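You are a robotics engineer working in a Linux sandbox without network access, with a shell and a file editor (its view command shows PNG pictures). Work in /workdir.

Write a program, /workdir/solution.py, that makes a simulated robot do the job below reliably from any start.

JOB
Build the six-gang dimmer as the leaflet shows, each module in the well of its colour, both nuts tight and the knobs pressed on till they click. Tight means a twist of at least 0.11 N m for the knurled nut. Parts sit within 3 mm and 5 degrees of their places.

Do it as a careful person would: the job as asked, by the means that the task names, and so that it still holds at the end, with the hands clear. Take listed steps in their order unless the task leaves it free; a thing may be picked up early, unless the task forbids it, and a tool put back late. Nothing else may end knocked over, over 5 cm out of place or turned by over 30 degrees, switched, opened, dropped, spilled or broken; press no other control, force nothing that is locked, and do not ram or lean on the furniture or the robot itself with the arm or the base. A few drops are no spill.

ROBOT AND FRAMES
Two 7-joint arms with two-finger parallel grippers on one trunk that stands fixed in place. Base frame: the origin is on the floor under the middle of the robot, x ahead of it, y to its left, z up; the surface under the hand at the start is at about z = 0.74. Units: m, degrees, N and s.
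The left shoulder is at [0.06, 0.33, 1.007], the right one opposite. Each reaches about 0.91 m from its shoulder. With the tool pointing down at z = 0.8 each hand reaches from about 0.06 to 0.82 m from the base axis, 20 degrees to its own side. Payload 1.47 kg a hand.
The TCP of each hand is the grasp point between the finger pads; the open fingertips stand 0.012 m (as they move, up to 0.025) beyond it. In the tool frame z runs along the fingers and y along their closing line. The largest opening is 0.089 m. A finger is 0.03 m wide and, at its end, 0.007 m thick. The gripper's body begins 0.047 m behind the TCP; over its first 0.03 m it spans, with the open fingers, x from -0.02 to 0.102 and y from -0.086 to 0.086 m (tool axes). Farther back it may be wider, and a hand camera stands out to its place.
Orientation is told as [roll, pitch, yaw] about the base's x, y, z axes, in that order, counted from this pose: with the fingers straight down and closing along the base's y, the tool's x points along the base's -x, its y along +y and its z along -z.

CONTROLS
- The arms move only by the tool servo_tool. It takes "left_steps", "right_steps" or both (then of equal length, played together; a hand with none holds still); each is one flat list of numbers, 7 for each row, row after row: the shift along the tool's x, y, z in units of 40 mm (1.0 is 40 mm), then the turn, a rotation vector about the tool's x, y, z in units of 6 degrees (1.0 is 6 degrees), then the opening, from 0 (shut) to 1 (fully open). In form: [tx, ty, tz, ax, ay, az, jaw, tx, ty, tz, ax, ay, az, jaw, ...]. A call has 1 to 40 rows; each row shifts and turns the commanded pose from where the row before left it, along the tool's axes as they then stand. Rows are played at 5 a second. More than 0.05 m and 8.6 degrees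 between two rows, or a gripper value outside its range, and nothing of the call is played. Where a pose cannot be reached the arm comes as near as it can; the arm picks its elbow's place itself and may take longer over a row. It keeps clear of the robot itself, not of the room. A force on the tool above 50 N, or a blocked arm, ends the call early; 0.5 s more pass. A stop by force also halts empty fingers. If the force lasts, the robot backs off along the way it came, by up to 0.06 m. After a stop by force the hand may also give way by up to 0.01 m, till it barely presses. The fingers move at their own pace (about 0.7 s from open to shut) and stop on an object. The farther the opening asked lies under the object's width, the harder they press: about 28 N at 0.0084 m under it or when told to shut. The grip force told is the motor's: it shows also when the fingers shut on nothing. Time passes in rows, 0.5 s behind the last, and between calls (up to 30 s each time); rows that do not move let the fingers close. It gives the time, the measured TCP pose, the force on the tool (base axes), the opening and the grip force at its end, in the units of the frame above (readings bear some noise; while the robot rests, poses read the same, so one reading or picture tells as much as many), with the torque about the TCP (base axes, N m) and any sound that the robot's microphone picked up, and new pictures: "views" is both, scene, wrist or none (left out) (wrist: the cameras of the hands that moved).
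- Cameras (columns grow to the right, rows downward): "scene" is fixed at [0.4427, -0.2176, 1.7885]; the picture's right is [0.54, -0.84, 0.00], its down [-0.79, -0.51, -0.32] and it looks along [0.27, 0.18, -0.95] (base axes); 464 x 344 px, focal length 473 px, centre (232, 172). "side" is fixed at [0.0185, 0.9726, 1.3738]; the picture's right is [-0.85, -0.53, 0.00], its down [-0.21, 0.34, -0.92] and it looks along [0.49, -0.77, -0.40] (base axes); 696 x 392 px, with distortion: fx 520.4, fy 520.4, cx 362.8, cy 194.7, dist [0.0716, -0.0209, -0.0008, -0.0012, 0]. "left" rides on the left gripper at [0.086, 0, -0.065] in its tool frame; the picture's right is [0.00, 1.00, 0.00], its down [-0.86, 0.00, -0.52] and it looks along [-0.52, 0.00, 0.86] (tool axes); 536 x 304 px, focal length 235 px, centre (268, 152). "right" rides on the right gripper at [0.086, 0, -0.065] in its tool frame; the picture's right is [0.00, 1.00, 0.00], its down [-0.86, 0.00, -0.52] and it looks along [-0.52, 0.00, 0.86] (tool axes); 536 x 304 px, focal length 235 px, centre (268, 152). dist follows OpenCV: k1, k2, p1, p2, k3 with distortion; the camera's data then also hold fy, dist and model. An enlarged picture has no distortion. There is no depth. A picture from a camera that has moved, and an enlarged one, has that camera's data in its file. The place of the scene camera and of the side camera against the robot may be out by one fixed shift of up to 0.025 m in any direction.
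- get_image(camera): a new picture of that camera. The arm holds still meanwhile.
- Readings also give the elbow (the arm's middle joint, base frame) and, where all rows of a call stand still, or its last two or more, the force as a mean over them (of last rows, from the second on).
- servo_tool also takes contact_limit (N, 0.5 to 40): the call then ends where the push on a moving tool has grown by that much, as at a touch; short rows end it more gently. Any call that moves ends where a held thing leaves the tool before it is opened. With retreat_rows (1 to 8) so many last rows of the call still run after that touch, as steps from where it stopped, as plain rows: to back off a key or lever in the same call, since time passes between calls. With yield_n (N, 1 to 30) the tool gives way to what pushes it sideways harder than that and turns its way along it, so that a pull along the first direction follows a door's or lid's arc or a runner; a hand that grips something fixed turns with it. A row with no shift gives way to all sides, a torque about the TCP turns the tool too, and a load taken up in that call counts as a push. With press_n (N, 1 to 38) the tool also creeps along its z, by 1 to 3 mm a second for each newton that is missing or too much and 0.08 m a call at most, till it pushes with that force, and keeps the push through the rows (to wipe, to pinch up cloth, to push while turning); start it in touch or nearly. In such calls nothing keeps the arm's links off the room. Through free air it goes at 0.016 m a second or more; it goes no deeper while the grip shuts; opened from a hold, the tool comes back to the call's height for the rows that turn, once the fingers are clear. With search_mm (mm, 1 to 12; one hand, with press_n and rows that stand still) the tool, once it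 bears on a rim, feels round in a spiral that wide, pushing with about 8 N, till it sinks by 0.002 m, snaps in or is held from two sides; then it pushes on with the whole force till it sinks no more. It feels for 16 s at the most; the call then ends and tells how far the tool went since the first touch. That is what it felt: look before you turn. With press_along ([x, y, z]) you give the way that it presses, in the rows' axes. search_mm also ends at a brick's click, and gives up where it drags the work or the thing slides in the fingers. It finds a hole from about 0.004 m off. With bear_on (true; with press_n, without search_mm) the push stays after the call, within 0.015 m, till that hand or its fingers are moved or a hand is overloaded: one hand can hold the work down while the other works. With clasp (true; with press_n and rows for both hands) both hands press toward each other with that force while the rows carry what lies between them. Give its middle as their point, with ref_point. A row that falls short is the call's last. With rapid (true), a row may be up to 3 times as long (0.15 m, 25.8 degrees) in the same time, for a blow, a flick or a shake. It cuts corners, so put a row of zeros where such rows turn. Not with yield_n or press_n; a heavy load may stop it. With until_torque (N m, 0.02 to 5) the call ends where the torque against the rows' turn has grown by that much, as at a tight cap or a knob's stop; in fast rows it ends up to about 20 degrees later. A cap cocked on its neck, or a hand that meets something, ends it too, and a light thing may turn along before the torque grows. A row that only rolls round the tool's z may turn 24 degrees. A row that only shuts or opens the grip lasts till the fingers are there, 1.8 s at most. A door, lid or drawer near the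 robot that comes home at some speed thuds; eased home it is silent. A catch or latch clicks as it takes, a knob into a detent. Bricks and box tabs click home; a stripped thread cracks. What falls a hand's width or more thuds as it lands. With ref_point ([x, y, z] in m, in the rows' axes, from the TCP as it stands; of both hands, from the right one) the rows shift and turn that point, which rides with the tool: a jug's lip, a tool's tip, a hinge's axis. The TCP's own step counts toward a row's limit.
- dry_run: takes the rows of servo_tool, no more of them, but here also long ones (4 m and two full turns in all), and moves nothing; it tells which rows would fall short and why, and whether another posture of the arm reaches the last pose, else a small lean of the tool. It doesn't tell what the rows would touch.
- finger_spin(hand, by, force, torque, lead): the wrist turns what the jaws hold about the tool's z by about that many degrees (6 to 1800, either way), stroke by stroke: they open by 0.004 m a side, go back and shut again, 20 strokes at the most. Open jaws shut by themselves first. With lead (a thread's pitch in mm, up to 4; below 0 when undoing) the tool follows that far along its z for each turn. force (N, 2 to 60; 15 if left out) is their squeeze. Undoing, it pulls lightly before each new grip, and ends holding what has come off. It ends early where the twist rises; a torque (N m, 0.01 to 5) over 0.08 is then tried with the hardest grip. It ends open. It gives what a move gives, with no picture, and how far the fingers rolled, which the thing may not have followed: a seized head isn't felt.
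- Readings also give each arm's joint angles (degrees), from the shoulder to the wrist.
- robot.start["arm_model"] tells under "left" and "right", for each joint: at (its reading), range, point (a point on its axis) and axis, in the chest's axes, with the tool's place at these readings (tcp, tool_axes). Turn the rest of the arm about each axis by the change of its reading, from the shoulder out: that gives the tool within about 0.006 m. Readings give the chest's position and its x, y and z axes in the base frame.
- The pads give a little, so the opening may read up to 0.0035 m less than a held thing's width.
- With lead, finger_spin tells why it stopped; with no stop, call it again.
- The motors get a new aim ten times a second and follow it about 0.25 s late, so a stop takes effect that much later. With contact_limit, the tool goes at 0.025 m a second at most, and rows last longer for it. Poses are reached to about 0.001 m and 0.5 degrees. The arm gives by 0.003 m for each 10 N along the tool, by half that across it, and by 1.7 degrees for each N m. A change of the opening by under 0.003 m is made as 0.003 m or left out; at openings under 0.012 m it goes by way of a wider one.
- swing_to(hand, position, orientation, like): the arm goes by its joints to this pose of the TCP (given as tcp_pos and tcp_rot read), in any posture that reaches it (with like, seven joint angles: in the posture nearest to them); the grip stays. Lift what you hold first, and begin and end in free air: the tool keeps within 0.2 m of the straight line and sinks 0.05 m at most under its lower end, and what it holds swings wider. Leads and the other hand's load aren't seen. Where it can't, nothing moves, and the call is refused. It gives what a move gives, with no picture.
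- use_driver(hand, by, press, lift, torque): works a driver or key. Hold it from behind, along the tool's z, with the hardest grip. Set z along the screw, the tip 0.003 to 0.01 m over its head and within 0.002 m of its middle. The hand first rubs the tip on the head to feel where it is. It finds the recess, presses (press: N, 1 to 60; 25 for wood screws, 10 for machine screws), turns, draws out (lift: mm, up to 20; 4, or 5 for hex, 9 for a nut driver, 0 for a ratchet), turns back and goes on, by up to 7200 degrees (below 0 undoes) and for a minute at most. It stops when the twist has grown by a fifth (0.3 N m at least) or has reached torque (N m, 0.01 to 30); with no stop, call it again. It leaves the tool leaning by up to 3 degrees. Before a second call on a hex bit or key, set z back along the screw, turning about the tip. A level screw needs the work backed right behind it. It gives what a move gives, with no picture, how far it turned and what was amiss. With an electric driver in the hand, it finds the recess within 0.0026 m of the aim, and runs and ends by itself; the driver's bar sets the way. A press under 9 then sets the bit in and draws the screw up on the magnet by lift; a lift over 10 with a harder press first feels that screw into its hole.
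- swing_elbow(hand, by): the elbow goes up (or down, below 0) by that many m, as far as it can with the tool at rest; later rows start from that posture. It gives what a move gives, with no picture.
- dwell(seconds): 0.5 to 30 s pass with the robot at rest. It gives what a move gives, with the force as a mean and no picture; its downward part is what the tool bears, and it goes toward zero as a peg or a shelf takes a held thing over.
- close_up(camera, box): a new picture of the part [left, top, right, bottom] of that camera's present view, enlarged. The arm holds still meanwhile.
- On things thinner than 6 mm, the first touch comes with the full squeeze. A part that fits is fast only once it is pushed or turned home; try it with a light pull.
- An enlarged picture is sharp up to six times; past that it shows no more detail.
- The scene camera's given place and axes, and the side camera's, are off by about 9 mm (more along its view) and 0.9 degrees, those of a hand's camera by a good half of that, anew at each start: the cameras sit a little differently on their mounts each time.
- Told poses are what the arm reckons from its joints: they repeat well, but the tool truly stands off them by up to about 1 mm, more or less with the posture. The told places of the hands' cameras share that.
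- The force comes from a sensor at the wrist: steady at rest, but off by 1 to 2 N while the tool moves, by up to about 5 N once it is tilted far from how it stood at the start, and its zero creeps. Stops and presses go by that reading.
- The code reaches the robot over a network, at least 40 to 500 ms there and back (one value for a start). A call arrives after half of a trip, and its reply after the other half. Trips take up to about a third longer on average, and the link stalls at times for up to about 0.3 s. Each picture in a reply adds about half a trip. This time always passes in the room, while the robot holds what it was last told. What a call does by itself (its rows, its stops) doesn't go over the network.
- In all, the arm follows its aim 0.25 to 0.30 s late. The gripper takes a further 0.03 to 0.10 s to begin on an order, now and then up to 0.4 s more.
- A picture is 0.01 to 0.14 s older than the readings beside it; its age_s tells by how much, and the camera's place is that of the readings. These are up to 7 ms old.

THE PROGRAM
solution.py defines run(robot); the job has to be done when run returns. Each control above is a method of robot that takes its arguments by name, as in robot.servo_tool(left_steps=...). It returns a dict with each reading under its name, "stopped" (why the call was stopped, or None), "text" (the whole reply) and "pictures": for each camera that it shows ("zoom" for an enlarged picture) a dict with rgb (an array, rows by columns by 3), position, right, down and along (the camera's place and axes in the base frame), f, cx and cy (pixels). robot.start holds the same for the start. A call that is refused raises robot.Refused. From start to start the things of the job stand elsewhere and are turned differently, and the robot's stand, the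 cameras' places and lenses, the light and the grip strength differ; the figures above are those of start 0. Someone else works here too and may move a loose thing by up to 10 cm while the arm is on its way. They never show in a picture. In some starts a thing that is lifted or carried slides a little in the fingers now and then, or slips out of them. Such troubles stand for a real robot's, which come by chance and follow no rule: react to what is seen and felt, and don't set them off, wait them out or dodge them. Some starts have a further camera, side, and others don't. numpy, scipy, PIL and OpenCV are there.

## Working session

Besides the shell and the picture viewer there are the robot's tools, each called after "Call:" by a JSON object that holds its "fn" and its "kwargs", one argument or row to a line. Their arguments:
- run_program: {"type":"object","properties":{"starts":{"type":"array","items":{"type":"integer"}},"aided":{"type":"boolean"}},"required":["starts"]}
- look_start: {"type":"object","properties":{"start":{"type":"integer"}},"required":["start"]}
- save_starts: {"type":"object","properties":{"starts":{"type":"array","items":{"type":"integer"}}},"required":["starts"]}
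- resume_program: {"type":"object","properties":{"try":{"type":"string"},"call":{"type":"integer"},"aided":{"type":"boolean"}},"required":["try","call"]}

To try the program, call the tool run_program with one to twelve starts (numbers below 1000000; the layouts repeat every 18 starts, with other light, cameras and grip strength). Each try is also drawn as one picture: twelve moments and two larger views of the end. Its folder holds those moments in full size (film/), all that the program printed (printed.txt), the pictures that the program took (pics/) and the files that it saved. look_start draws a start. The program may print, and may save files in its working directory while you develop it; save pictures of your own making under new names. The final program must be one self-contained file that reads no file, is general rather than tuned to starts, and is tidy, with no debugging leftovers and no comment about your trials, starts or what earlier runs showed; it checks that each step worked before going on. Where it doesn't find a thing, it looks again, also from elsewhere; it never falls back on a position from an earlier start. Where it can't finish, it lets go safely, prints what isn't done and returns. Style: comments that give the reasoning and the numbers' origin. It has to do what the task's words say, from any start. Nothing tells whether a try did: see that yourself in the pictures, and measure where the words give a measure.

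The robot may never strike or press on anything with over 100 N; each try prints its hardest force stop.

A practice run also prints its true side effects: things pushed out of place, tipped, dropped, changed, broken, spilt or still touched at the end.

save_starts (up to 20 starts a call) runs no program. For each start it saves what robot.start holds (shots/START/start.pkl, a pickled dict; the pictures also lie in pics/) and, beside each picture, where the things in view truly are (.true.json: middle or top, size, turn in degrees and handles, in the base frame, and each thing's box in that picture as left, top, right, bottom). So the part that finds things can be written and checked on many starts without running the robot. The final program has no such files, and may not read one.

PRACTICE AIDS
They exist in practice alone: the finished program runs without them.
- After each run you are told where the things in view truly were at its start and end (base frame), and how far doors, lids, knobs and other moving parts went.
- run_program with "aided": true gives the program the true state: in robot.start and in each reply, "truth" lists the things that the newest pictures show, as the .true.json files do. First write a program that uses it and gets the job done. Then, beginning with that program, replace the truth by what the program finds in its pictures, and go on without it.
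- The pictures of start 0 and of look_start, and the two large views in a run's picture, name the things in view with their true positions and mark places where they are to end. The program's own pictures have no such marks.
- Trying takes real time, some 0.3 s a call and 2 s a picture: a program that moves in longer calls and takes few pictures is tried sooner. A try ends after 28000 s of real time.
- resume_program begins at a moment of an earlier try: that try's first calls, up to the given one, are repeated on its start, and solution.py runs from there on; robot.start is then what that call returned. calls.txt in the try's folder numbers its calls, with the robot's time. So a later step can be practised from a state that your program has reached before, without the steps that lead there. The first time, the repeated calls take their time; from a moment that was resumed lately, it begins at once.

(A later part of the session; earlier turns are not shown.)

```bash
cd /workdir && ls -la . src dev && cat src/p0_head.py
```

```text
.:
total 44
drwxr-xr-x  8 agent agent 4096 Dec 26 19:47 .
drwxr-xr-x 22 root  root  4096 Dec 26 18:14 ..
drwxr-xr-x  2 agent agent 4096 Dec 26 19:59 dev
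drwxr-xr-x  2 agent agent 4096 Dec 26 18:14 pics
drwxr-xr-x 21 agent agent 4096 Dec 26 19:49 runs
drwxr-xr-x 28 agent agent 4096 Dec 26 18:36 shots
-rw-r--r--  1 agent agent 4799 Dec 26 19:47 solution.py
drwxr-xr-x  2 agent agent 4096 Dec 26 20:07 src
drwxr-xr-x  3 agent agent 4096 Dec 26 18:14 start0

dev:
total 120
drwxr-xr-x 2 agent agent 4096 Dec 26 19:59 .
drwxr-xr-x 8 agent agent 4096 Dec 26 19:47 ..
-rw-r--r-- 1 agent agent 4799 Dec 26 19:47 c1.py
-rw-r--r-- 1 agent agent  640 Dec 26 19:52 dl.py
-rw-r--r-- 1 agent agent  909 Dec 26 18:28 e1.py
-rw-r--r-- 1 agent agent 1353 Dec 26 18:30 e2.py
-rw-r--r-- 1 agent agent 1080 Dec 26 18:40 e3.py
-rw-r--r-- 1 agent agent 2291 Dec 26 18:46 e4.py
-rw-r--r-- 1 agent agent 1418 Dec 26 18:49 e5.py
-rw-r--r-- 1 agent agent 2357 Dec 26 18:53 e6.py
-rw-r--r-- 1 agent agent 1300 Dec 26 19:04 e7.py
-rw-r--r-- 1 agent agent  560 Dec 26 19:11 e8.py
-rw-r--r-- 1 agent agent  515 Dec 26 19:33 e9.py
-rw-r--r-- 1 agent agent 2720 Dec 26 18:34 fit0.py
-rw-r--r-- 1 agent agent 1228 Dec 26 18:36 fit1.py
-rw-r--r-- 1 agent agent 3070 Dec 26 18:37 fit2.py
-rw-r--r-- 1 agent agent 1731 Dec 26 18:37 fit3.py
-rw-r--r-- 1 agent agent 2110 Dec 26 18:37 fit4.py
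-rw-r--r-- 1 agent agent  176 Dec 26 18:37 he.npy
-rwxr-xr-x 1 agent agent   65 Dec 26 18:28 mk.sh
-rwxr-xr-x 1 agent agent   85 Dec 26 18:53 mk2.sh
-rw-r--r-- 1 agent agent  649 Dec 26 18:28 mont.py
-rw-r--r-- 1 agent agent  967 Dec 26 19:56 t_s1.py
-rw-r--r-- 1 agent agent 1394 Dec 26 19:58 t_s2.py
-rw-r--r-- 1 agent agent 1583 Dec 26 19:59 t_s3.py
-rw-r--r-- 1 agent agent  280 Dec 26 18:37 v2.npy
-rw-r--r-- 1 agent agent 1570 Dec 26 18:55 xl2.py
-rw-r--r-- 1 agent agent 4589 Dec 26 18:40 xlib.py

src:
total 64
drwxr-xr-x 2 agent agent  4096 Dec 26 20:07 .
drwxr-xr-x 8 agent agent  4096 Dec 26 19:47 ..
-rw-r--r-- 1 agent agent  5420 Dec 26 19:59 a_geom.py
-rw-r--r-- 1 agent agent  7329 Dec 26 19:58 b_vision.py
-rw-r--r-- 1 agent agent  3819 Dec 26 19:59 c_detect.py
-rw-r--r-- 1 agent agent  5622 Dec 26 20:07 p0_head.py
-rw-r--r-- 1 agent agent 14991 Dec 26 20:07 p1_vision.py
-rw-r--r-- 1 agent agent  8362 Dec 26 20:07 p2_arm.py
"""Build the six-gang dimmer: six modules, the faceplate, two nuts, six knobs.

Everything is found with the hand cameras. They first survey the table, then work out their own
mounting error from several views of the screwed-down box. Each part is looked at again just
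before it is taken and once more in the fingers, is lowered by touch, and is checked afterwards.
Lengths are in metres and angles in degrees.
"""
import math

import cv2
import numpy as np
from scipy import ndimage
from scipy.optimize import least_squares
from scipy.spatial.transform import Rotation

# The kit's sizes, as enlarged pictures and the fingertips measure them.
TABLE = 0.74
FLOOR = TABLE + 0.004                # the wells' floors, which bear the colour patches
PLATE_SEAT = 0.0327                  # the fitted plate's face above the wells' floors
PLATE_SIZE = 0.163
REST_HEIGHT = TABLE + 0.038          # the plate's face while it lies on its rest
WELLS = np.array([(x, y, 0.0) for y in (-0.03, 0.03) for x in (-0.0355, 0.0, 0.0355)])
STUDS = np.array([(-0.061, 0.0, 0.0), (0.061, 0.0, 0.0)])
HUES = {"red": (-25, 15), "green": (80, 165), "blue": (195, 255), "gold": (25, 62)}
COLOURS = ("red", "green", "blue")

FULL_OPENING = 0.0888
CARRY_HEIGHT = TABLE + 0.066         # 12 mm over the tallest thing of the kit, a fitted knob
UP = np.array([0.0, 0.0, 1.0])


class Setback(Exception):
    """A step did not work, and has to begin again with a new look."""


# ---------------------------------------------------------------------------------- geometry

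def wrap(angle, period=360):
    return (angle + period / 2) % period - period / 2


def heading(angle):
    return np.array([math.cos(math.radians(angle)), math.sin(math.radians(angle)), 0.0])


def bearing(vector):
    return math.degrees(math.atan2(vector[1], vector[0]))


def apart(one, other):
    return math.hypot(one[0] - other[0], one[1] - other[1])


def turn(angle):
    """Rotation about the vertical."""
    return np.column_stack([heading(angle), heading(angle + 90), UP])


def rotation_vector(matrix):
    return Rotation.from_matrix(matrix).as_rotvec()


def tool_axes(facing, lean=0.0):
    """The tool's axes with its camera side toward `facing` and its fingers leaning out that way."""
    sin, cos = math.sin(math.radians(lean)), math.cos(math.radians(lean))
    x, z = heading(facing) * cos + UP * sin, heading(facing) * sin - UP * cos
    return np.column_stack([x, np.cross(z, x), z])


def fingertip(width):
    """How far the tips stand beyond the TCP (12 to 25 mm): each finger swings on a 55 mm link."""
    return math.sqrt(0.055 ** 2 - (width / 2 - 0.009) ** 2) - 0.03


class Pose:
    """A frame: the place of its origin and its axes as columns. A part's origin is under its middle."""

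    def __init__(self, place, axes=np.eye(3)):
        self.place, self.axes = np.array(place, float), axes

    def __call__(self, points):
        return self.place + np.asarray(points) @ self.axes.T

    def __matmul__(self, other):
        return Pose(self(other.place), self.axes @ other.axes)

    def inverse(self):
        return Pose(-self.axes.T @ self.place, self.axes.T)

    def nudged(self, change):
        """Shifted by change[:3] and turned about its origin by the rotation vector change[3:]."""
        return Pose(self.place + change[:3], Rotation.from_rotvec(change[3:]).as_matrix() @ self.axes)

    def change_to(self, other):
        return np.append(other.place - self.place, rotation_vector(other.axes @ self.axes.T))

    def raised(self, height):
        return Pose(self.place + UP * height, self.axes)

    @property
    def yaw(self):
        return bearing(self.axes[:, 0])

    @property
    def tilt(self):
        return math.degrees(math.acos(np.clip(self.axes[2, 2], -1, 1)))


class Grid:
    """Square cells over a part of the table; arrays on it are indexed [x, y]."""

    def __init__(self, low, high, cell):
        self.low, self.cell = np.array(low[:2], float), cell
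        self.shape = tuple(np.round((np.array(high[:2]) - self.low) / cell).astype(int) + 1)
        self.xy = self.low + cell * np.moveaxis(np.indices(self.shape), 0, -1)

    def points(self, height):
        return np.dstack([self.xy, np.full(self.shape, height)])

    def place(self, index, height=TABLE):
        return np.append(self.low + self.cell * np.asarray(index), height)

    def read(self, array, place):
        index = np.round((place[:2] - self.low) / self.cell).astype(int)
        return array[tuple(np.clip(index, 0, np.array(self.shape) - 1))]

    def shifted(self, array, offset):
        """For each cell, the array's value at `offset` from it."""
        move = np.float32([[1, 0, -offset[1] / self.cell], [0, 1, -offset[0] / self.cell]])
        return cv2.warpAffine(array, move, self.shape[::-1])

    def blur(self, array, sigma):
        return cv2.GaussianBlur(array, (0, 0), sigma / self.cell)

    def morph(self, array, operation, diameter):
        size = 2 * round(diameter / self.cell / 2) + 1
        disc = cv2.getStructuringElement(cv2.MORPH_ELLIPSE, (size, size))
        return cv2.morphologyEx(np.float32(array), operation, disc)

    def blobs(self, mask, smallest, largest):
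        """The middles of the mask's patches whose area lies in that range."""
        _, _, stats, middles = cv2.connectedComponentsWithStats(np.uint8(mask))
        areas = stats[1:, cv2.CC_STAT_AREA] * self.cell ** 2
        return [self.place(middle[::-1]) for middle in middles[1:][(smallest < areas) & (areas < largest)]]


BENCH = Grid((0.28, -0.66), (1.06, 0.64), 0.002)     # all of the table that the hands can reach
```

```bash
cd /workdir && cat src/p1_vision.py
```

```text
from p0_head import *

# ------------------------------------------------------------------------------------ seeing

class View:
    """A hand camera's picture. The arm's mount correction is applied each time it is used."""

    def __init__(self, arm, picture):
        self.arm = arm
        self.rgb = cv2.GaussianBlur(np.float32(picture["rgb"]), (0, 0), 0.6)
        axes = np.column_stack([picture[key] for key in ("right", "down", "along")])
        self.told = Pose(picture["position"], Rotation.from_matrix(axes).as_matrix())
        self.focal = picture["f"]
        self.centre = np.array([picture["cx"], picture["cy"]]) - 0.5     # as an array index
        self.fingers = arm.measured(finger_corners(arm.width))

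    def camera(self, mount=None):
        return self.told @ Pose(np.zeros(3)).nudged(self.arm.mount if mount is None else mount)

    def project(self, points, mount=None):
        local = self.camera(mount).inverse()(points)
        return self.centre + self.focal * local[..., :2] / np.maximum(local[..., 2:], 1e-3)

    def scale(self, place):
        """Pixels for each metre at that place."""
        return self.focal / self.camera().inverse()(place)[2]

    def plan(self, image, grid, height):
        """The image as seen from straight above, for what lies at that height."""
        return sample(image, self.project(grid.points(height)), cv2.BORDER_CONSTANT)

    def unhidden(self):
        """1 where the hand's own fingers are not in the way."""
        mask = np.ones(self.rgb.shape[:2], np.float32)
        for finger in self.fingers:
            cv2.fillConvexPoly(mask, cv2.convexHull(np.int32(self.project(finger))), 0)
        return mask

    def contrast(self):
        """Brightness as a multiple of the table's, which makes up the darker part of a wide view."""
        brightness = self.rgb.mean(2)
        return brightness / np.percentile(brightness[self.unhidden() > 0], 30)

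    def colour(self, name):
        """The saturation of the pixels of that hue, damped in the dark, where grain has a hue too."""
        hue, saturation, value = cv2.split(cv2.cvtColor(self.rgb, cv2.COLOR_RGB2HSV))
        low, high = HUES[name]
        return saturation * value / (value + 15) * ((hue - low) % 360 < high - low)


def finger_corners(width):
    """Corners round each finger and its linkage, in the tool's frame."""
    profile = ((-0.002, 0.002), (0.014, 0.002), (-0.002, -0.065), (0.045, -0.065))
    return np.array([[(x, side * (width / 2 + y), fingertip(width) + z) for x in (-0.017, 0.017) for y, z in profile]
                     for side in (-1, 1)])


def sample(image, pixels, border=cv2.BORDER_REPLICATE):
    pixels = np.float32(pixels)
    return cv2.remap(np.float32(image), pixels[..., 0], pixels[..., 1], cv2.INTER_LINEAR, borderMode=border)


def rectangle(size_x, size_y, centre):
    return np.array([(1, 1, 0), (1, -1, 0), (-1, -1, 0), (-1, 1, 0)]) * (size_x / 2, size_y / 2, 0) + centre


def circle(diameter, centre):
    return np.array([heading(angle) for angle in range(0, 360, 10)]) * diameter / 2 + centre


def colourful(rgb):
    return (rgb.max(2) - rgb.min(2)) / 100


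def pale(rgb):
    """High on white and gold; on red, green and blue two of the three channels are low."""
    return np.median(rgb, 2) / 100


def bright(rgb):
    return rgb.mean(2) / 100


def golden(rgb):
    """High on brass, dark or lit, and on its burnt-out highlights."""
    green, blue = rgb[..., 1], rgb[..., 2]
    return np.clip(np.maximum((green - blue) / (green + 15) / 0.3, (green - 200) / 40), 0, 1)


# A shape is the image in which its edges show, and convex pieces, each with the way that image
# changes across the piece's outline: 1 falls outward, -1 rises, 0 either.
MODULE_DOTS = [(x, y, 0.03) for x in (-0.007, 0, 0.007) for y in (-0.014, 0.014)]
NUT_PROFILE = ((0.018, 0), (0.018, 0.0105), (0.012, 0.013))
SHAPES = {
    "box": (colourful, [(rectangle(0.018, 0.028, well), 1) for well in WELLS]),
    "module": (pale, [(rectangle(0.018, 0.018, (0, 0, 0.03)), 1)] + [(circle(0.0045, dot), 1) for dot in MODULE_DOTS]),
    "knob": (bright, [(circle(0.0214, (0, 0, 0.016)), 0), (circle(0.024, (0, 0, 0.0147)), 0)]),
    "nut": (golden, [(np.vstack([circle(diameter, (0, 0, z)) for diameter, z in NUT_PROFILE]), 1)]),
    "plate": (bright, [(rectangle(PLATE_SIZE, PLATE_SIZE, (0, 0, 0)), 1)] + [(circle(0.0125, hole), -1) for hole in WELLS]),
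}


def outline(view, pieces, pose):
    """Points 1.5 mm apart on the pieces' outlines as the view sees them, their normals in the picture and signs."""
    points, normals, signs = [], [], []
    for piece, sign in pieces:
        pixels = view.project(pose(piece))
        hull = cv2.convexHull(np.float32(pixels), returnPoints=False)[:, 0]
        following = np.roll(hull, -1)
        sides = pixels[following] - pixels[hull]
        lengths = np.linalg.norm(sides, axis=1)
        ends = np.cumsum(lengths)
        count = int(np.clip(ends[-1] / view.scale(pose.place) / 0.0015, 10, 120))
        along = (np.arange(count) + 0.5) * ends[-1] / count
        side = np.searchsorted(ends, along)
        share = ((ends[side] - along) / lengths[side])[:, None]
        points.append(piece[hull[side]] * share + piece[following[side]] * (1 - share))
        normals.append(sides[side, ::-1] * (1, -1) / lengths[side, None])
        signs.append(np.full(count, sign))
    return np.vstack(points), np.vstack(normals), np.concatenate(signs)


def edge_strength(image, pixels, normals, signs):
    """The image's step across the outline at pixels[point, trial], counted the way its sign asks."""
    across, along = 0.75 * normals[:, None], normals[:, None, ::-1] * (1, -1)
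    fall = sum(sample(image, pixels + k * along - across) - sample(image, pixels + k * along + across) for k in (-1, 0, 1)) / 3
    return np.where(signs[:, None] == 0, abs(fall), fall * signs[:, None])


def fit(kind, view, start, spread, reach=0.003):
    """Lay a shape's outlines on the edges in the view, from at most `reach` off.

    `spread` is how far each of the six pose values may be expected to lie from `start`; 0 holds
    one fixed. Gives the pose, and the share of the outline that has an edge within 0.3 mm.
    """
    feature, pieces = SHAPES[kind]
    image, spread, scale = feature(view.rgb), np.array(spread, float), view.scale(start.place)
    # First slide the whole outline about: single points would each run to the nearest edge, right or wrong.
    points, normals, signs = outline(view, pieces, start)
    shifts = np.mgrid[-1:1:41j, -1:1:41j].reshape(2, -1).T * reach * scale
    strength = edge_strength(image, view.project(start(points))[:, None] + shifts, normals, signs)
    shift = shifts[np.argmax(np.sqrt(np.maximum(strength, 0)).sum(0))]
    values = np.zeros(6)
    for leeway in (0.001, 0.0007, 0.0005, 0.0004):
        pose = start.nudged(values * spread)
        points, normals, signs = outline(view, pieces, pose)
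        pixels = view.project(pose(points)) + shift
        steps = np.linspace(-1, 1, 25) * max(leeway * scale, 1.5)
        strength = edge_strength(image, pixels[:, None] + steps[:, None] * normals[:, None], normals, signs)
        best, peak = strength.argmax(1), strength.max(1)
        top = np.maximum(strength - 0.7 * peak[:, None], 0) + 1e-9
        found = pixels + (top @ steps / top.sum(1))[:, None] * normals
        inside = ((pixels > 2) & (pixels < np.array(image.shape[::-1]) - 3)).all(1)
        inside &= sample(view.unhidden(), pixels[None])[0] > 0.5
        sharp = inside & (peak > 0.05) & (0 < best) & (best < len(steps) - 1)

        def misses(trial):
            return ((view.project(start.nudged(trial * spread)(points)) - found) * normals).sum(1)[sharp] / scale

        def residuals(trial):
            # Cauchy's loss: an edge that is hidden or mistaken has little say.
            miss = misses(trial) / (leeway / 2)
            return np.append(np.sign(miss) * np.sqrt(np.log1p(miss ** 2)), trial)

        if shift.any():
            values = least_squares(lambda trial: np.append(misses(trial) / leeway, trial), values, method="lm").x
        values, shift = least_squares(residuals, values, method="lm", max_nfev=100).x, np.zeros(2)
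    return start.nudged(values * spread), np.sum(abs(misses(values)) < 0.0003) / max(inside.sum(), 0.4 * len(inside))


def solve_mount(sightings, box):
    """The camera's mount error and the box's pose that best explain (view, box pose as seen) pairs.

    Also gives the root mean square of what stays unexplained.
    """
    corners = np.vstack([piece for piece, _ in SHAPES["box"][1]])
    seen = [view.project(pose(corners)) for view, pose in sightings]
    # The mount is out by some 5 mm and half a degree; the box stands level at a known height.
    spread = np.array([0.01] * 3 + [0.02] * 3 + [0.02, 0.02, 0.0005, 0, 0, 0.1])

    def residuals(values):
        mount, change = np.split(values * spread, 2)
        misses = [(view.project(box.nudged(change)(corners), mount) - pixels) / view.scale(box.place)
                  for (view, _), pixels in zip(sightings, seen)]
        return np.append(np.ravel(misses) / 0.001, values)

    solution = least_squares(residuals, np.zeros(12), loss="soft_l1", f_scale=0.5)
    mount, change = np.split(solution.x * spread, 2)
    return mount, box.nudged(change), 0.001 * np.sqrt(np.mean(solution.fun[:-12] ** 2))


def find_lattice(feature, height):
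    """Score and pose of the best six marks at the wells' spacing; the weakest of the six counts."""
    best = (-np.inf, None)
    for yaw in range(0, 180, 4):
        score = np.min([BENCH.shifted(feature, mark) for mark in WELLS @ turn(yaw).T], 0)
        index = np.unravel_index(np.argmax(score), score.shape)
        if score[index] > best[0]:
            best = (score[index], Pose(BENCH.place(index, height), turn(yaw)))
    return best


def detect_box(view):
    """The box, by the six colour patches in its dark wells."""
    plan = view.plan(sum(view.colour(name) for name in COLOURS), BENCH, FLOOR)
    return find_lattice((BENCH.blur(plan, 0.003) - BENCH.blur(plan, 0.012)) * ~sheets(view), FLOOR)


def detect_plate(view, height=REST_HEIGHT):
    """The plate, by the six dark holes in its bright face."""
    plan = BENCH.blur(view.plan(bright(view.rgb), BENCH, height), 0.002)
    return find_lattice(BENCH.morph(plan, cv2.MORPH_BLACKHAT, 0.02), height)


def sheets(view):
    """Where the view shows something large and bright (leaflet, plate, floor) in place of the table."""
    mask = BENCH.morph(view.plan(view.contrast(), BENCH, TABLE) > 1.45, cv2.MORPH_CLOSE, 0.006)
    solid = BENCH.morph(mask, cv2.MORPH_OPEN, 0.016)
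    return BENCH.morph(ndimage.binary_fill_holes(BENCH.morph(solid, cv2.MORPH_CLOSE, 0.03)), cv2.MORPH_OPEN, 0.05) > 0


def match_module(view, colour, near):
    """Score and pose of a module's top: a coloured face with a pale square and six gold dots."""
    grid = Grid(near - 0.044, near + 0.044, 0.001)
    plan = view.plan(view.colour(colour), grid, near[2] + 0.03)
    cells = Grid((-0.024, -0.024), (0.024, 0.024), 0.001).xy
    best = (-np.inf, None)
    for yaw in range(0, 180, 4):
        x, y = np.moveaxis(abs(cells @ turn(yaw)[:2, :2]), -1, 0)
        marks = (np.maximum(x, y) < 0.009) | (np.hypot(np.minimum(x, abs(x - 0.007)), y - 0.014) < 0.0022)
        face = (x < 0.0135) & (y < 0.019) & ~marks
        score = cv2.matchTemplate(plan, np.float32(face / face.sum() - marks / marks.sum()), cv2.TM_CCORR)
        index = np.unravel_index(np.argmax(score), score.shape)
        if score[index] > best[0]:
            best = (score[index], Pose(grid.place(np.add(index, 24), near[2]), turn(yaw)))
    return best


class Part:
    """A loose module (with its colour), nut or knob. `slant` is how obliquely it was seen."""

    def __init__(self, kind, pose, colour=None, slant=0.0):
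        self.kind, self.pose, self.colour, self.slant = kind, pose, colour, slant

    @property
    def place(self):
        return self.pose.place


def detect_parts(view):
    """The modules, nuts and knobs that stand in this view."""
    found = []
    for colour in COLOURS:
        mask = BENCH.morph(view.plan(view.colour(colour), BENCH, TABLE + 0.025) > 0.3, cv2.MORPH_CLOSE, 0.016)
        for middle in BENCH.blobs(mask, 5e-4, 4e-3):
            score, pose = match_module(view, colour, middle)
            if score > 0.1:
                found.append(Part("module", pose, colour))
    gold = BENCH.morph(view.plan(view.colour("gold"), BENCH, TABLE + 0.008) > 0.25, cv2.MORPH_CLOSE, 0.01)
    round_parts = [Part("nut", Pose(middle)) for middle in BENCH.blobs(BENCH.morph(gold, cv2.MORPH_OPEN, 0.008), 1e-4, 8e-4)]
    # A knob's top is brighter than what lies round it, on all but two of twelve sides.
    plan = BENCH.blur(view.plan(view.contrast(), BENCH, TABLE + 0.016), 0.0015)
    steps = [BENCH.shifted(plan, heading(a) * 0.008) - BENCH.shifted(plan, heading(a) * 0.016) for a in range(0, 360, 30)]
    score = BENCH.blur(np.sort(steps, 0)[2], 0.002)
    peaks = (score > 0.25) & (score >= BENCH.morph(score, cv2.MORPH_DILATE, 0.03))
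    round_parts += [Part("knob", Pose(BENCH.place(index))) for index in np.argwhere(peaks)]
    for part in round_parts:    # a module's top has gold and bright marks, and a nut is bright too
        if all(apart(part.place, other.place) > (0.026 if other.kind == "module" else 0.016) for other in found):
            found.append(part)
    camera = view.camera().place
    for part in found:
        part.slant = apart(part.place, camera) / (camera[2] - TABLE)
    whole = BENCH.morph(view.plan(view.unhidden(), BENCH, TABLE + 0.015) > 0.99, cv2.MORPH_ERODE, 0.026) * ~sheets(view)
    return [part for part in found if BENCH.read(whole, part.place)]


def detect_leaflet(views, plate):
    """Pose (x pointing back from the middle of its foot) and width of the leaning leaflet, or None.

    Each view throws the leaflet onto another part of the table; its footprint is what they all share.
    """
    covered, seen = np.ones(BENCH.shape, bool), np.zeros(BENCH.shape, bool)
    for view in views:
        visible = view.plan(view.unhidden(), BENCH, TABLE) > 0.99
        covered &= ~visible | (view.plan(view.contrast(), BENCH, TABLE) > 1.3)
        seen |= visible
    beside_plate = np.linalg.norm(BENCH.xy - plate.place[:2], axis=2) > 0.125
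    labels, count = ndimage.label(BENCH.morph(covered & seen & beside_plate, cv2.MORPH_OPEN, 0.006))
    best = None
    for label in range(1, count + 1):
        cells = BENCH.xy[labels == label]
        middle, size, angle = cv2.minAreaRect(np.float32(cells))
        back = wrap(angle, 90)
        depth, width = np.ptp(cells @ turn(back)[:2, :2], axis=0)
        # The floor beside the table is bright as well, but runs lengthwise.
        if width > max(0.2, depth) and (best is None or width > best[1]):
            best = (Pose(np.append(middle, TABLE) - heading(back) * depth / 2, turn(back)), width)
    return best
```

```bash
cd /workdir && cat src/p2_arm.py; cat dev/dl.py
```

```text
from p1_vision import *

# ------------------------------------------------------------------------------------ moving

class Link:
    """The robot's controls, with the newest readings and the sounds heard so far."""

    def __init__(self, robot):
        self.robot, self.readings, self.sounds = robot, robot.start, []

    def call(self, control, **arguments):
        try:
            reply = getattr(self.robot, control)(**arguments)
        except self.robot.Refused as refusal:
            raise Setback(f"{control} was refused: {refusal}") from refusal
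        if "time_s" in reply:
            self.readings = reply
        if reply.get("heard"):
            self.sounds.append(str(reply["heard"]))
        return reply


class Arm:
    """One arm with its gripper and camera."""

    TOOL_AT_ZERO = np.diag([-1.0, 1.0, -1.0])    # the tool's axes at roll, pitch and yaw 0

    def __init__(self, link, name):
        self.link, self.name, self.side = link, name, 1 if name == "left" else -1
        start = link.readings
        self.shoulder = np.add(start["chest position"], start["arm_model"][name]["point"][0])
        # Rows start from the commanded pose, which is not told; `aim` keeps track of it.
        self.aim, self.moves_since_doubt = self.measured, 0
        self.opening = self.width
        self.mount = np.zeros(6)      # the camera's true pose against its told one
        self.box = None               # the box as this arm measures it, so that its own errors cancel
        self.lens = View(self, start["pictures"][name])
        self.camera, self.pictures = self.measured.inverse() @ self.lens.told, 1

    def reading(self, key):
        return self.link.readings[f"{self.name}_{key}"]

    @property
    def measured(self):
        rotation = Rotation.from_euler("xyz", self.reading("tcp_rot"), degrees=True).as_matrix()
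        return Pose(self.reading("tcp_pos"), rotation @ self.TOOL_AT_ZERO)

    @property
    def width(self):
        return self.reading("grip_width")

    def outward(self, place):
        return bearing(place - self.shoulder)

    def facing(self, pose, roll=0.0):
        """The way the camera side faces, as the angle nearest to `roll` degrees off the arm's own line."""
        near = self.outward(pose.place) + roll
        return near + wrap(bearing(pose.axes[:, 1]) + 90 - near)

    def stretch(self, pose):
        """From the shoulder to the wrist, which lies 0.247 behind the TCP and 0.076 off the tool's axis."""
        x, y, z = pose.inverse()(self.shoulder)
        return math.hypot(z + 0.247, math.hypot(x, y) - 0.076)

    def reaches(self, pose):
        """The straight arm is 0.649 long; past 130 degrees of roll the last joint nears its stop."""
        return self.stretch(pose) < 0.638 and abs(self.facing(pose) - self.outward(pose.place)) < 130

    def within_reach(self, pose):
        """The pose, drawn back toward the shoulder as far as needed."""
        for _ in range(30):
            if self.stretch(pose) < 0.63:
                break
            pose = Pose(pose.place - 0.01 * heading(self.outward(pose.place)), pose.axes)
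        return pose

    def path(self, start, end, step=0.045):
        """Poses one row apart. The hand turns the way that keeps the last joint off its stops."""
        first, last = self.facing(start), self.facing(end)
        attitude = turn(-first) @ start.axes
        tipping = rotation_vector(attitude.T @ turn(-last) @ end.axes)
        angle = math.hypot(last - first, math.degrees(np.linalg.norm(tipping)))
        count = max(1, math.ceil(max(np.linalg.norm(end.place - start.place) / step, angle / 8)))
        return [Pose(start.place + share * (end.place - start.place),
                     turn(first + share * (last - first)) @ attitude @ Rotation.from_rotvec(share * tipping).as_matrix())
                for share in np.arange(count + 1) / count]

    def play(self, poses, **options):
        """Send the rows from pose to pose; gives why they were stopped, or None."""
        rows = []
        for before, after in zip(poses, poses[1:]):
            step = before.inverse() @ after
            rows.append([*step.place / 0.04, *np.degrees(rotation_vector(step.axes)) / 6, self.opening / FULL_OPENING])
        for first in range(0, len(rows), 40):
            steps = {f"{self.name}_steps": np.ravel(rows[first:first + 40]).tolist()}
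            stopped = self.link.call("servo_tool", **steps, **options)["stopped"]
            if stopped:
                return stopped
        return None

    def doubt_aim(self):
        self.aim, self.moves_since_doubt = self.measured, 0

    def move(self, target, step=0.045):
        """Go straight to the target through free air."""
        for _ in range(3):
            stopped = self.play(self.path(self.aim, target, step))
            if stopped:
                self.doubt_aim()
                raise Setback(stopped)
            error = target.change_to(self.measured)
            if np.linalg.norm(error[:3]) < 0.004 and np.linalg.norm(error[3:]) < 0.025:
                # The tool scatters round its aim by half a millimetre, so only the mean error is believed.
                self.moves_since_doubt += 1
                self.aim = target.nudged(error * max(0.15, 1 / (1 + self.moves_since_doubt)))
                return
            self.doubt_aim()
        raise Setback(f"the {self.name} hand does not get to {np.round(target.place, 3)}")

    def touch(self, target, limit=4.0, step=0.002):
        """Go slowly toward the target until something is felt; tells whether it was."""
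        start = self.aim
        stopped = self.play(self.path(start, target, step), contact_limit=limit)
        way = target.place - start.place
        share = (self.measured.place - start.place) @ way / (way @ way) if stopped else 1
        self.aim = Pose(start.place + share * way, target.axes)
        return bool(stopped)

    def press(self, force, rows=1, **options):
        """Push along the tool with that force."""
        self.play([self.aim] * (rows + 1), press_n=force, **options)
        self.doubt_aim()

    def set_jaws(self, opening):
        self.opening = min(opening, FULL_OPENING)
        self.play([self.aim] * 3)

    def spin(self, by, torque):
        """Screw on what lies between the jaws (M5: 0.8 mm a turn); gives the angle rolled and whether it got tight."""
        reply = self.link.call("finger_spin", hand=self.name, by=by, force=15, torque=torque, lead=0.8)
        self.opening = self.width
        self.doubt_aim()
        return reply["fingers rolled"], "twist" in (reply["stopped"] or "")

    def swing(self, target):
        """Go by the joints, into the plain posture: elbow up and wrist not folded over."""
        outward = self.outward(target.place)
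        like = [-self.side * outward, 0, 0, 95, 0, 60, self.side * (self.facing(target) - outward)]
        angles = Rotation.from_matrix(target.axes @ self.TOOL_AT_ZERO).as_euler("xyz", degrees=True)
        self.link.call("swing_to", hand=self.name, position=target.place.tolist(), orientation=angles.tolist(), like=like)
        self.aim, self.moves_since_doubt = target, 5

    def view(self, place=None, radius=None):
        """A picture: all that the camera sees, or enlarged to `radius` round a place."""
        if place is None:
            picture = self.link.call("get_image", camera=self.name)["pictures"][self.name]
        else:
            self.lens.told = self.measured @ self.camera
            size = np.array(self.lens.rgb.shape[1::-1])
            half = size * np.clip(radius * self.lens.scale(place) / size[1], 1 / 12, 1 / 2)    # sharp up to six times
            middle = np.clip(self.lens.project(place), half, size - half)
            box = [round(float(value)) for value in (*(middle - half), *(middle + half))]
            picture = self.link.call("close_up", camera=self.name, box=box)["pictures"]["zoom"]
        view = View(self, picture)
        # The told tool and camera poses each bear their own noise; their offset is the mean of all pairs.
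        self.pictures += 1
        self.camera = self.camera.nudged(self.camera.change_to(self.measured.inverse() @ view.told) / self.pictures)
        return view

    def tool_in(self, view):
        """Where the tool was when the picture was taken."""
        return view.told @ self.camera.inverse()

import pickle,cv2,numpy as np,glob,sys
def load(d):
    D=pickle.load(open(d+'/data.pkl','rb'))
    for p in D['pics']: p['rgb']=cv2.imdecode(p['png'],1)[...,::-1].copy()
    return D
def sheet(ims,cols,out='/tmp/m.png',sc=1):
    ims=[cv2.resize(i,None,fx=sc,fy=sc,interpolation=cv2.INTER_AREA) if sc!=1 else i for i in ims]
    ims=[np.dstack([i]*3) if i.ndim==2 else i for i in ims]
    H=max(i.shape[0] for i in ims);W=max(i.shape[1] for i in ims); m=np.zeros(((len(ims)+cols-1)//cols*H,cols*W,3),np.uint8)
    for k,i in enumerate(ims): m[k//cols*H:k//cols*H+i.shape[0],k%cols*W:k%cols*W+i.shape[1]]=i
    cv2.imwrite(out,m[...,::-1])
```

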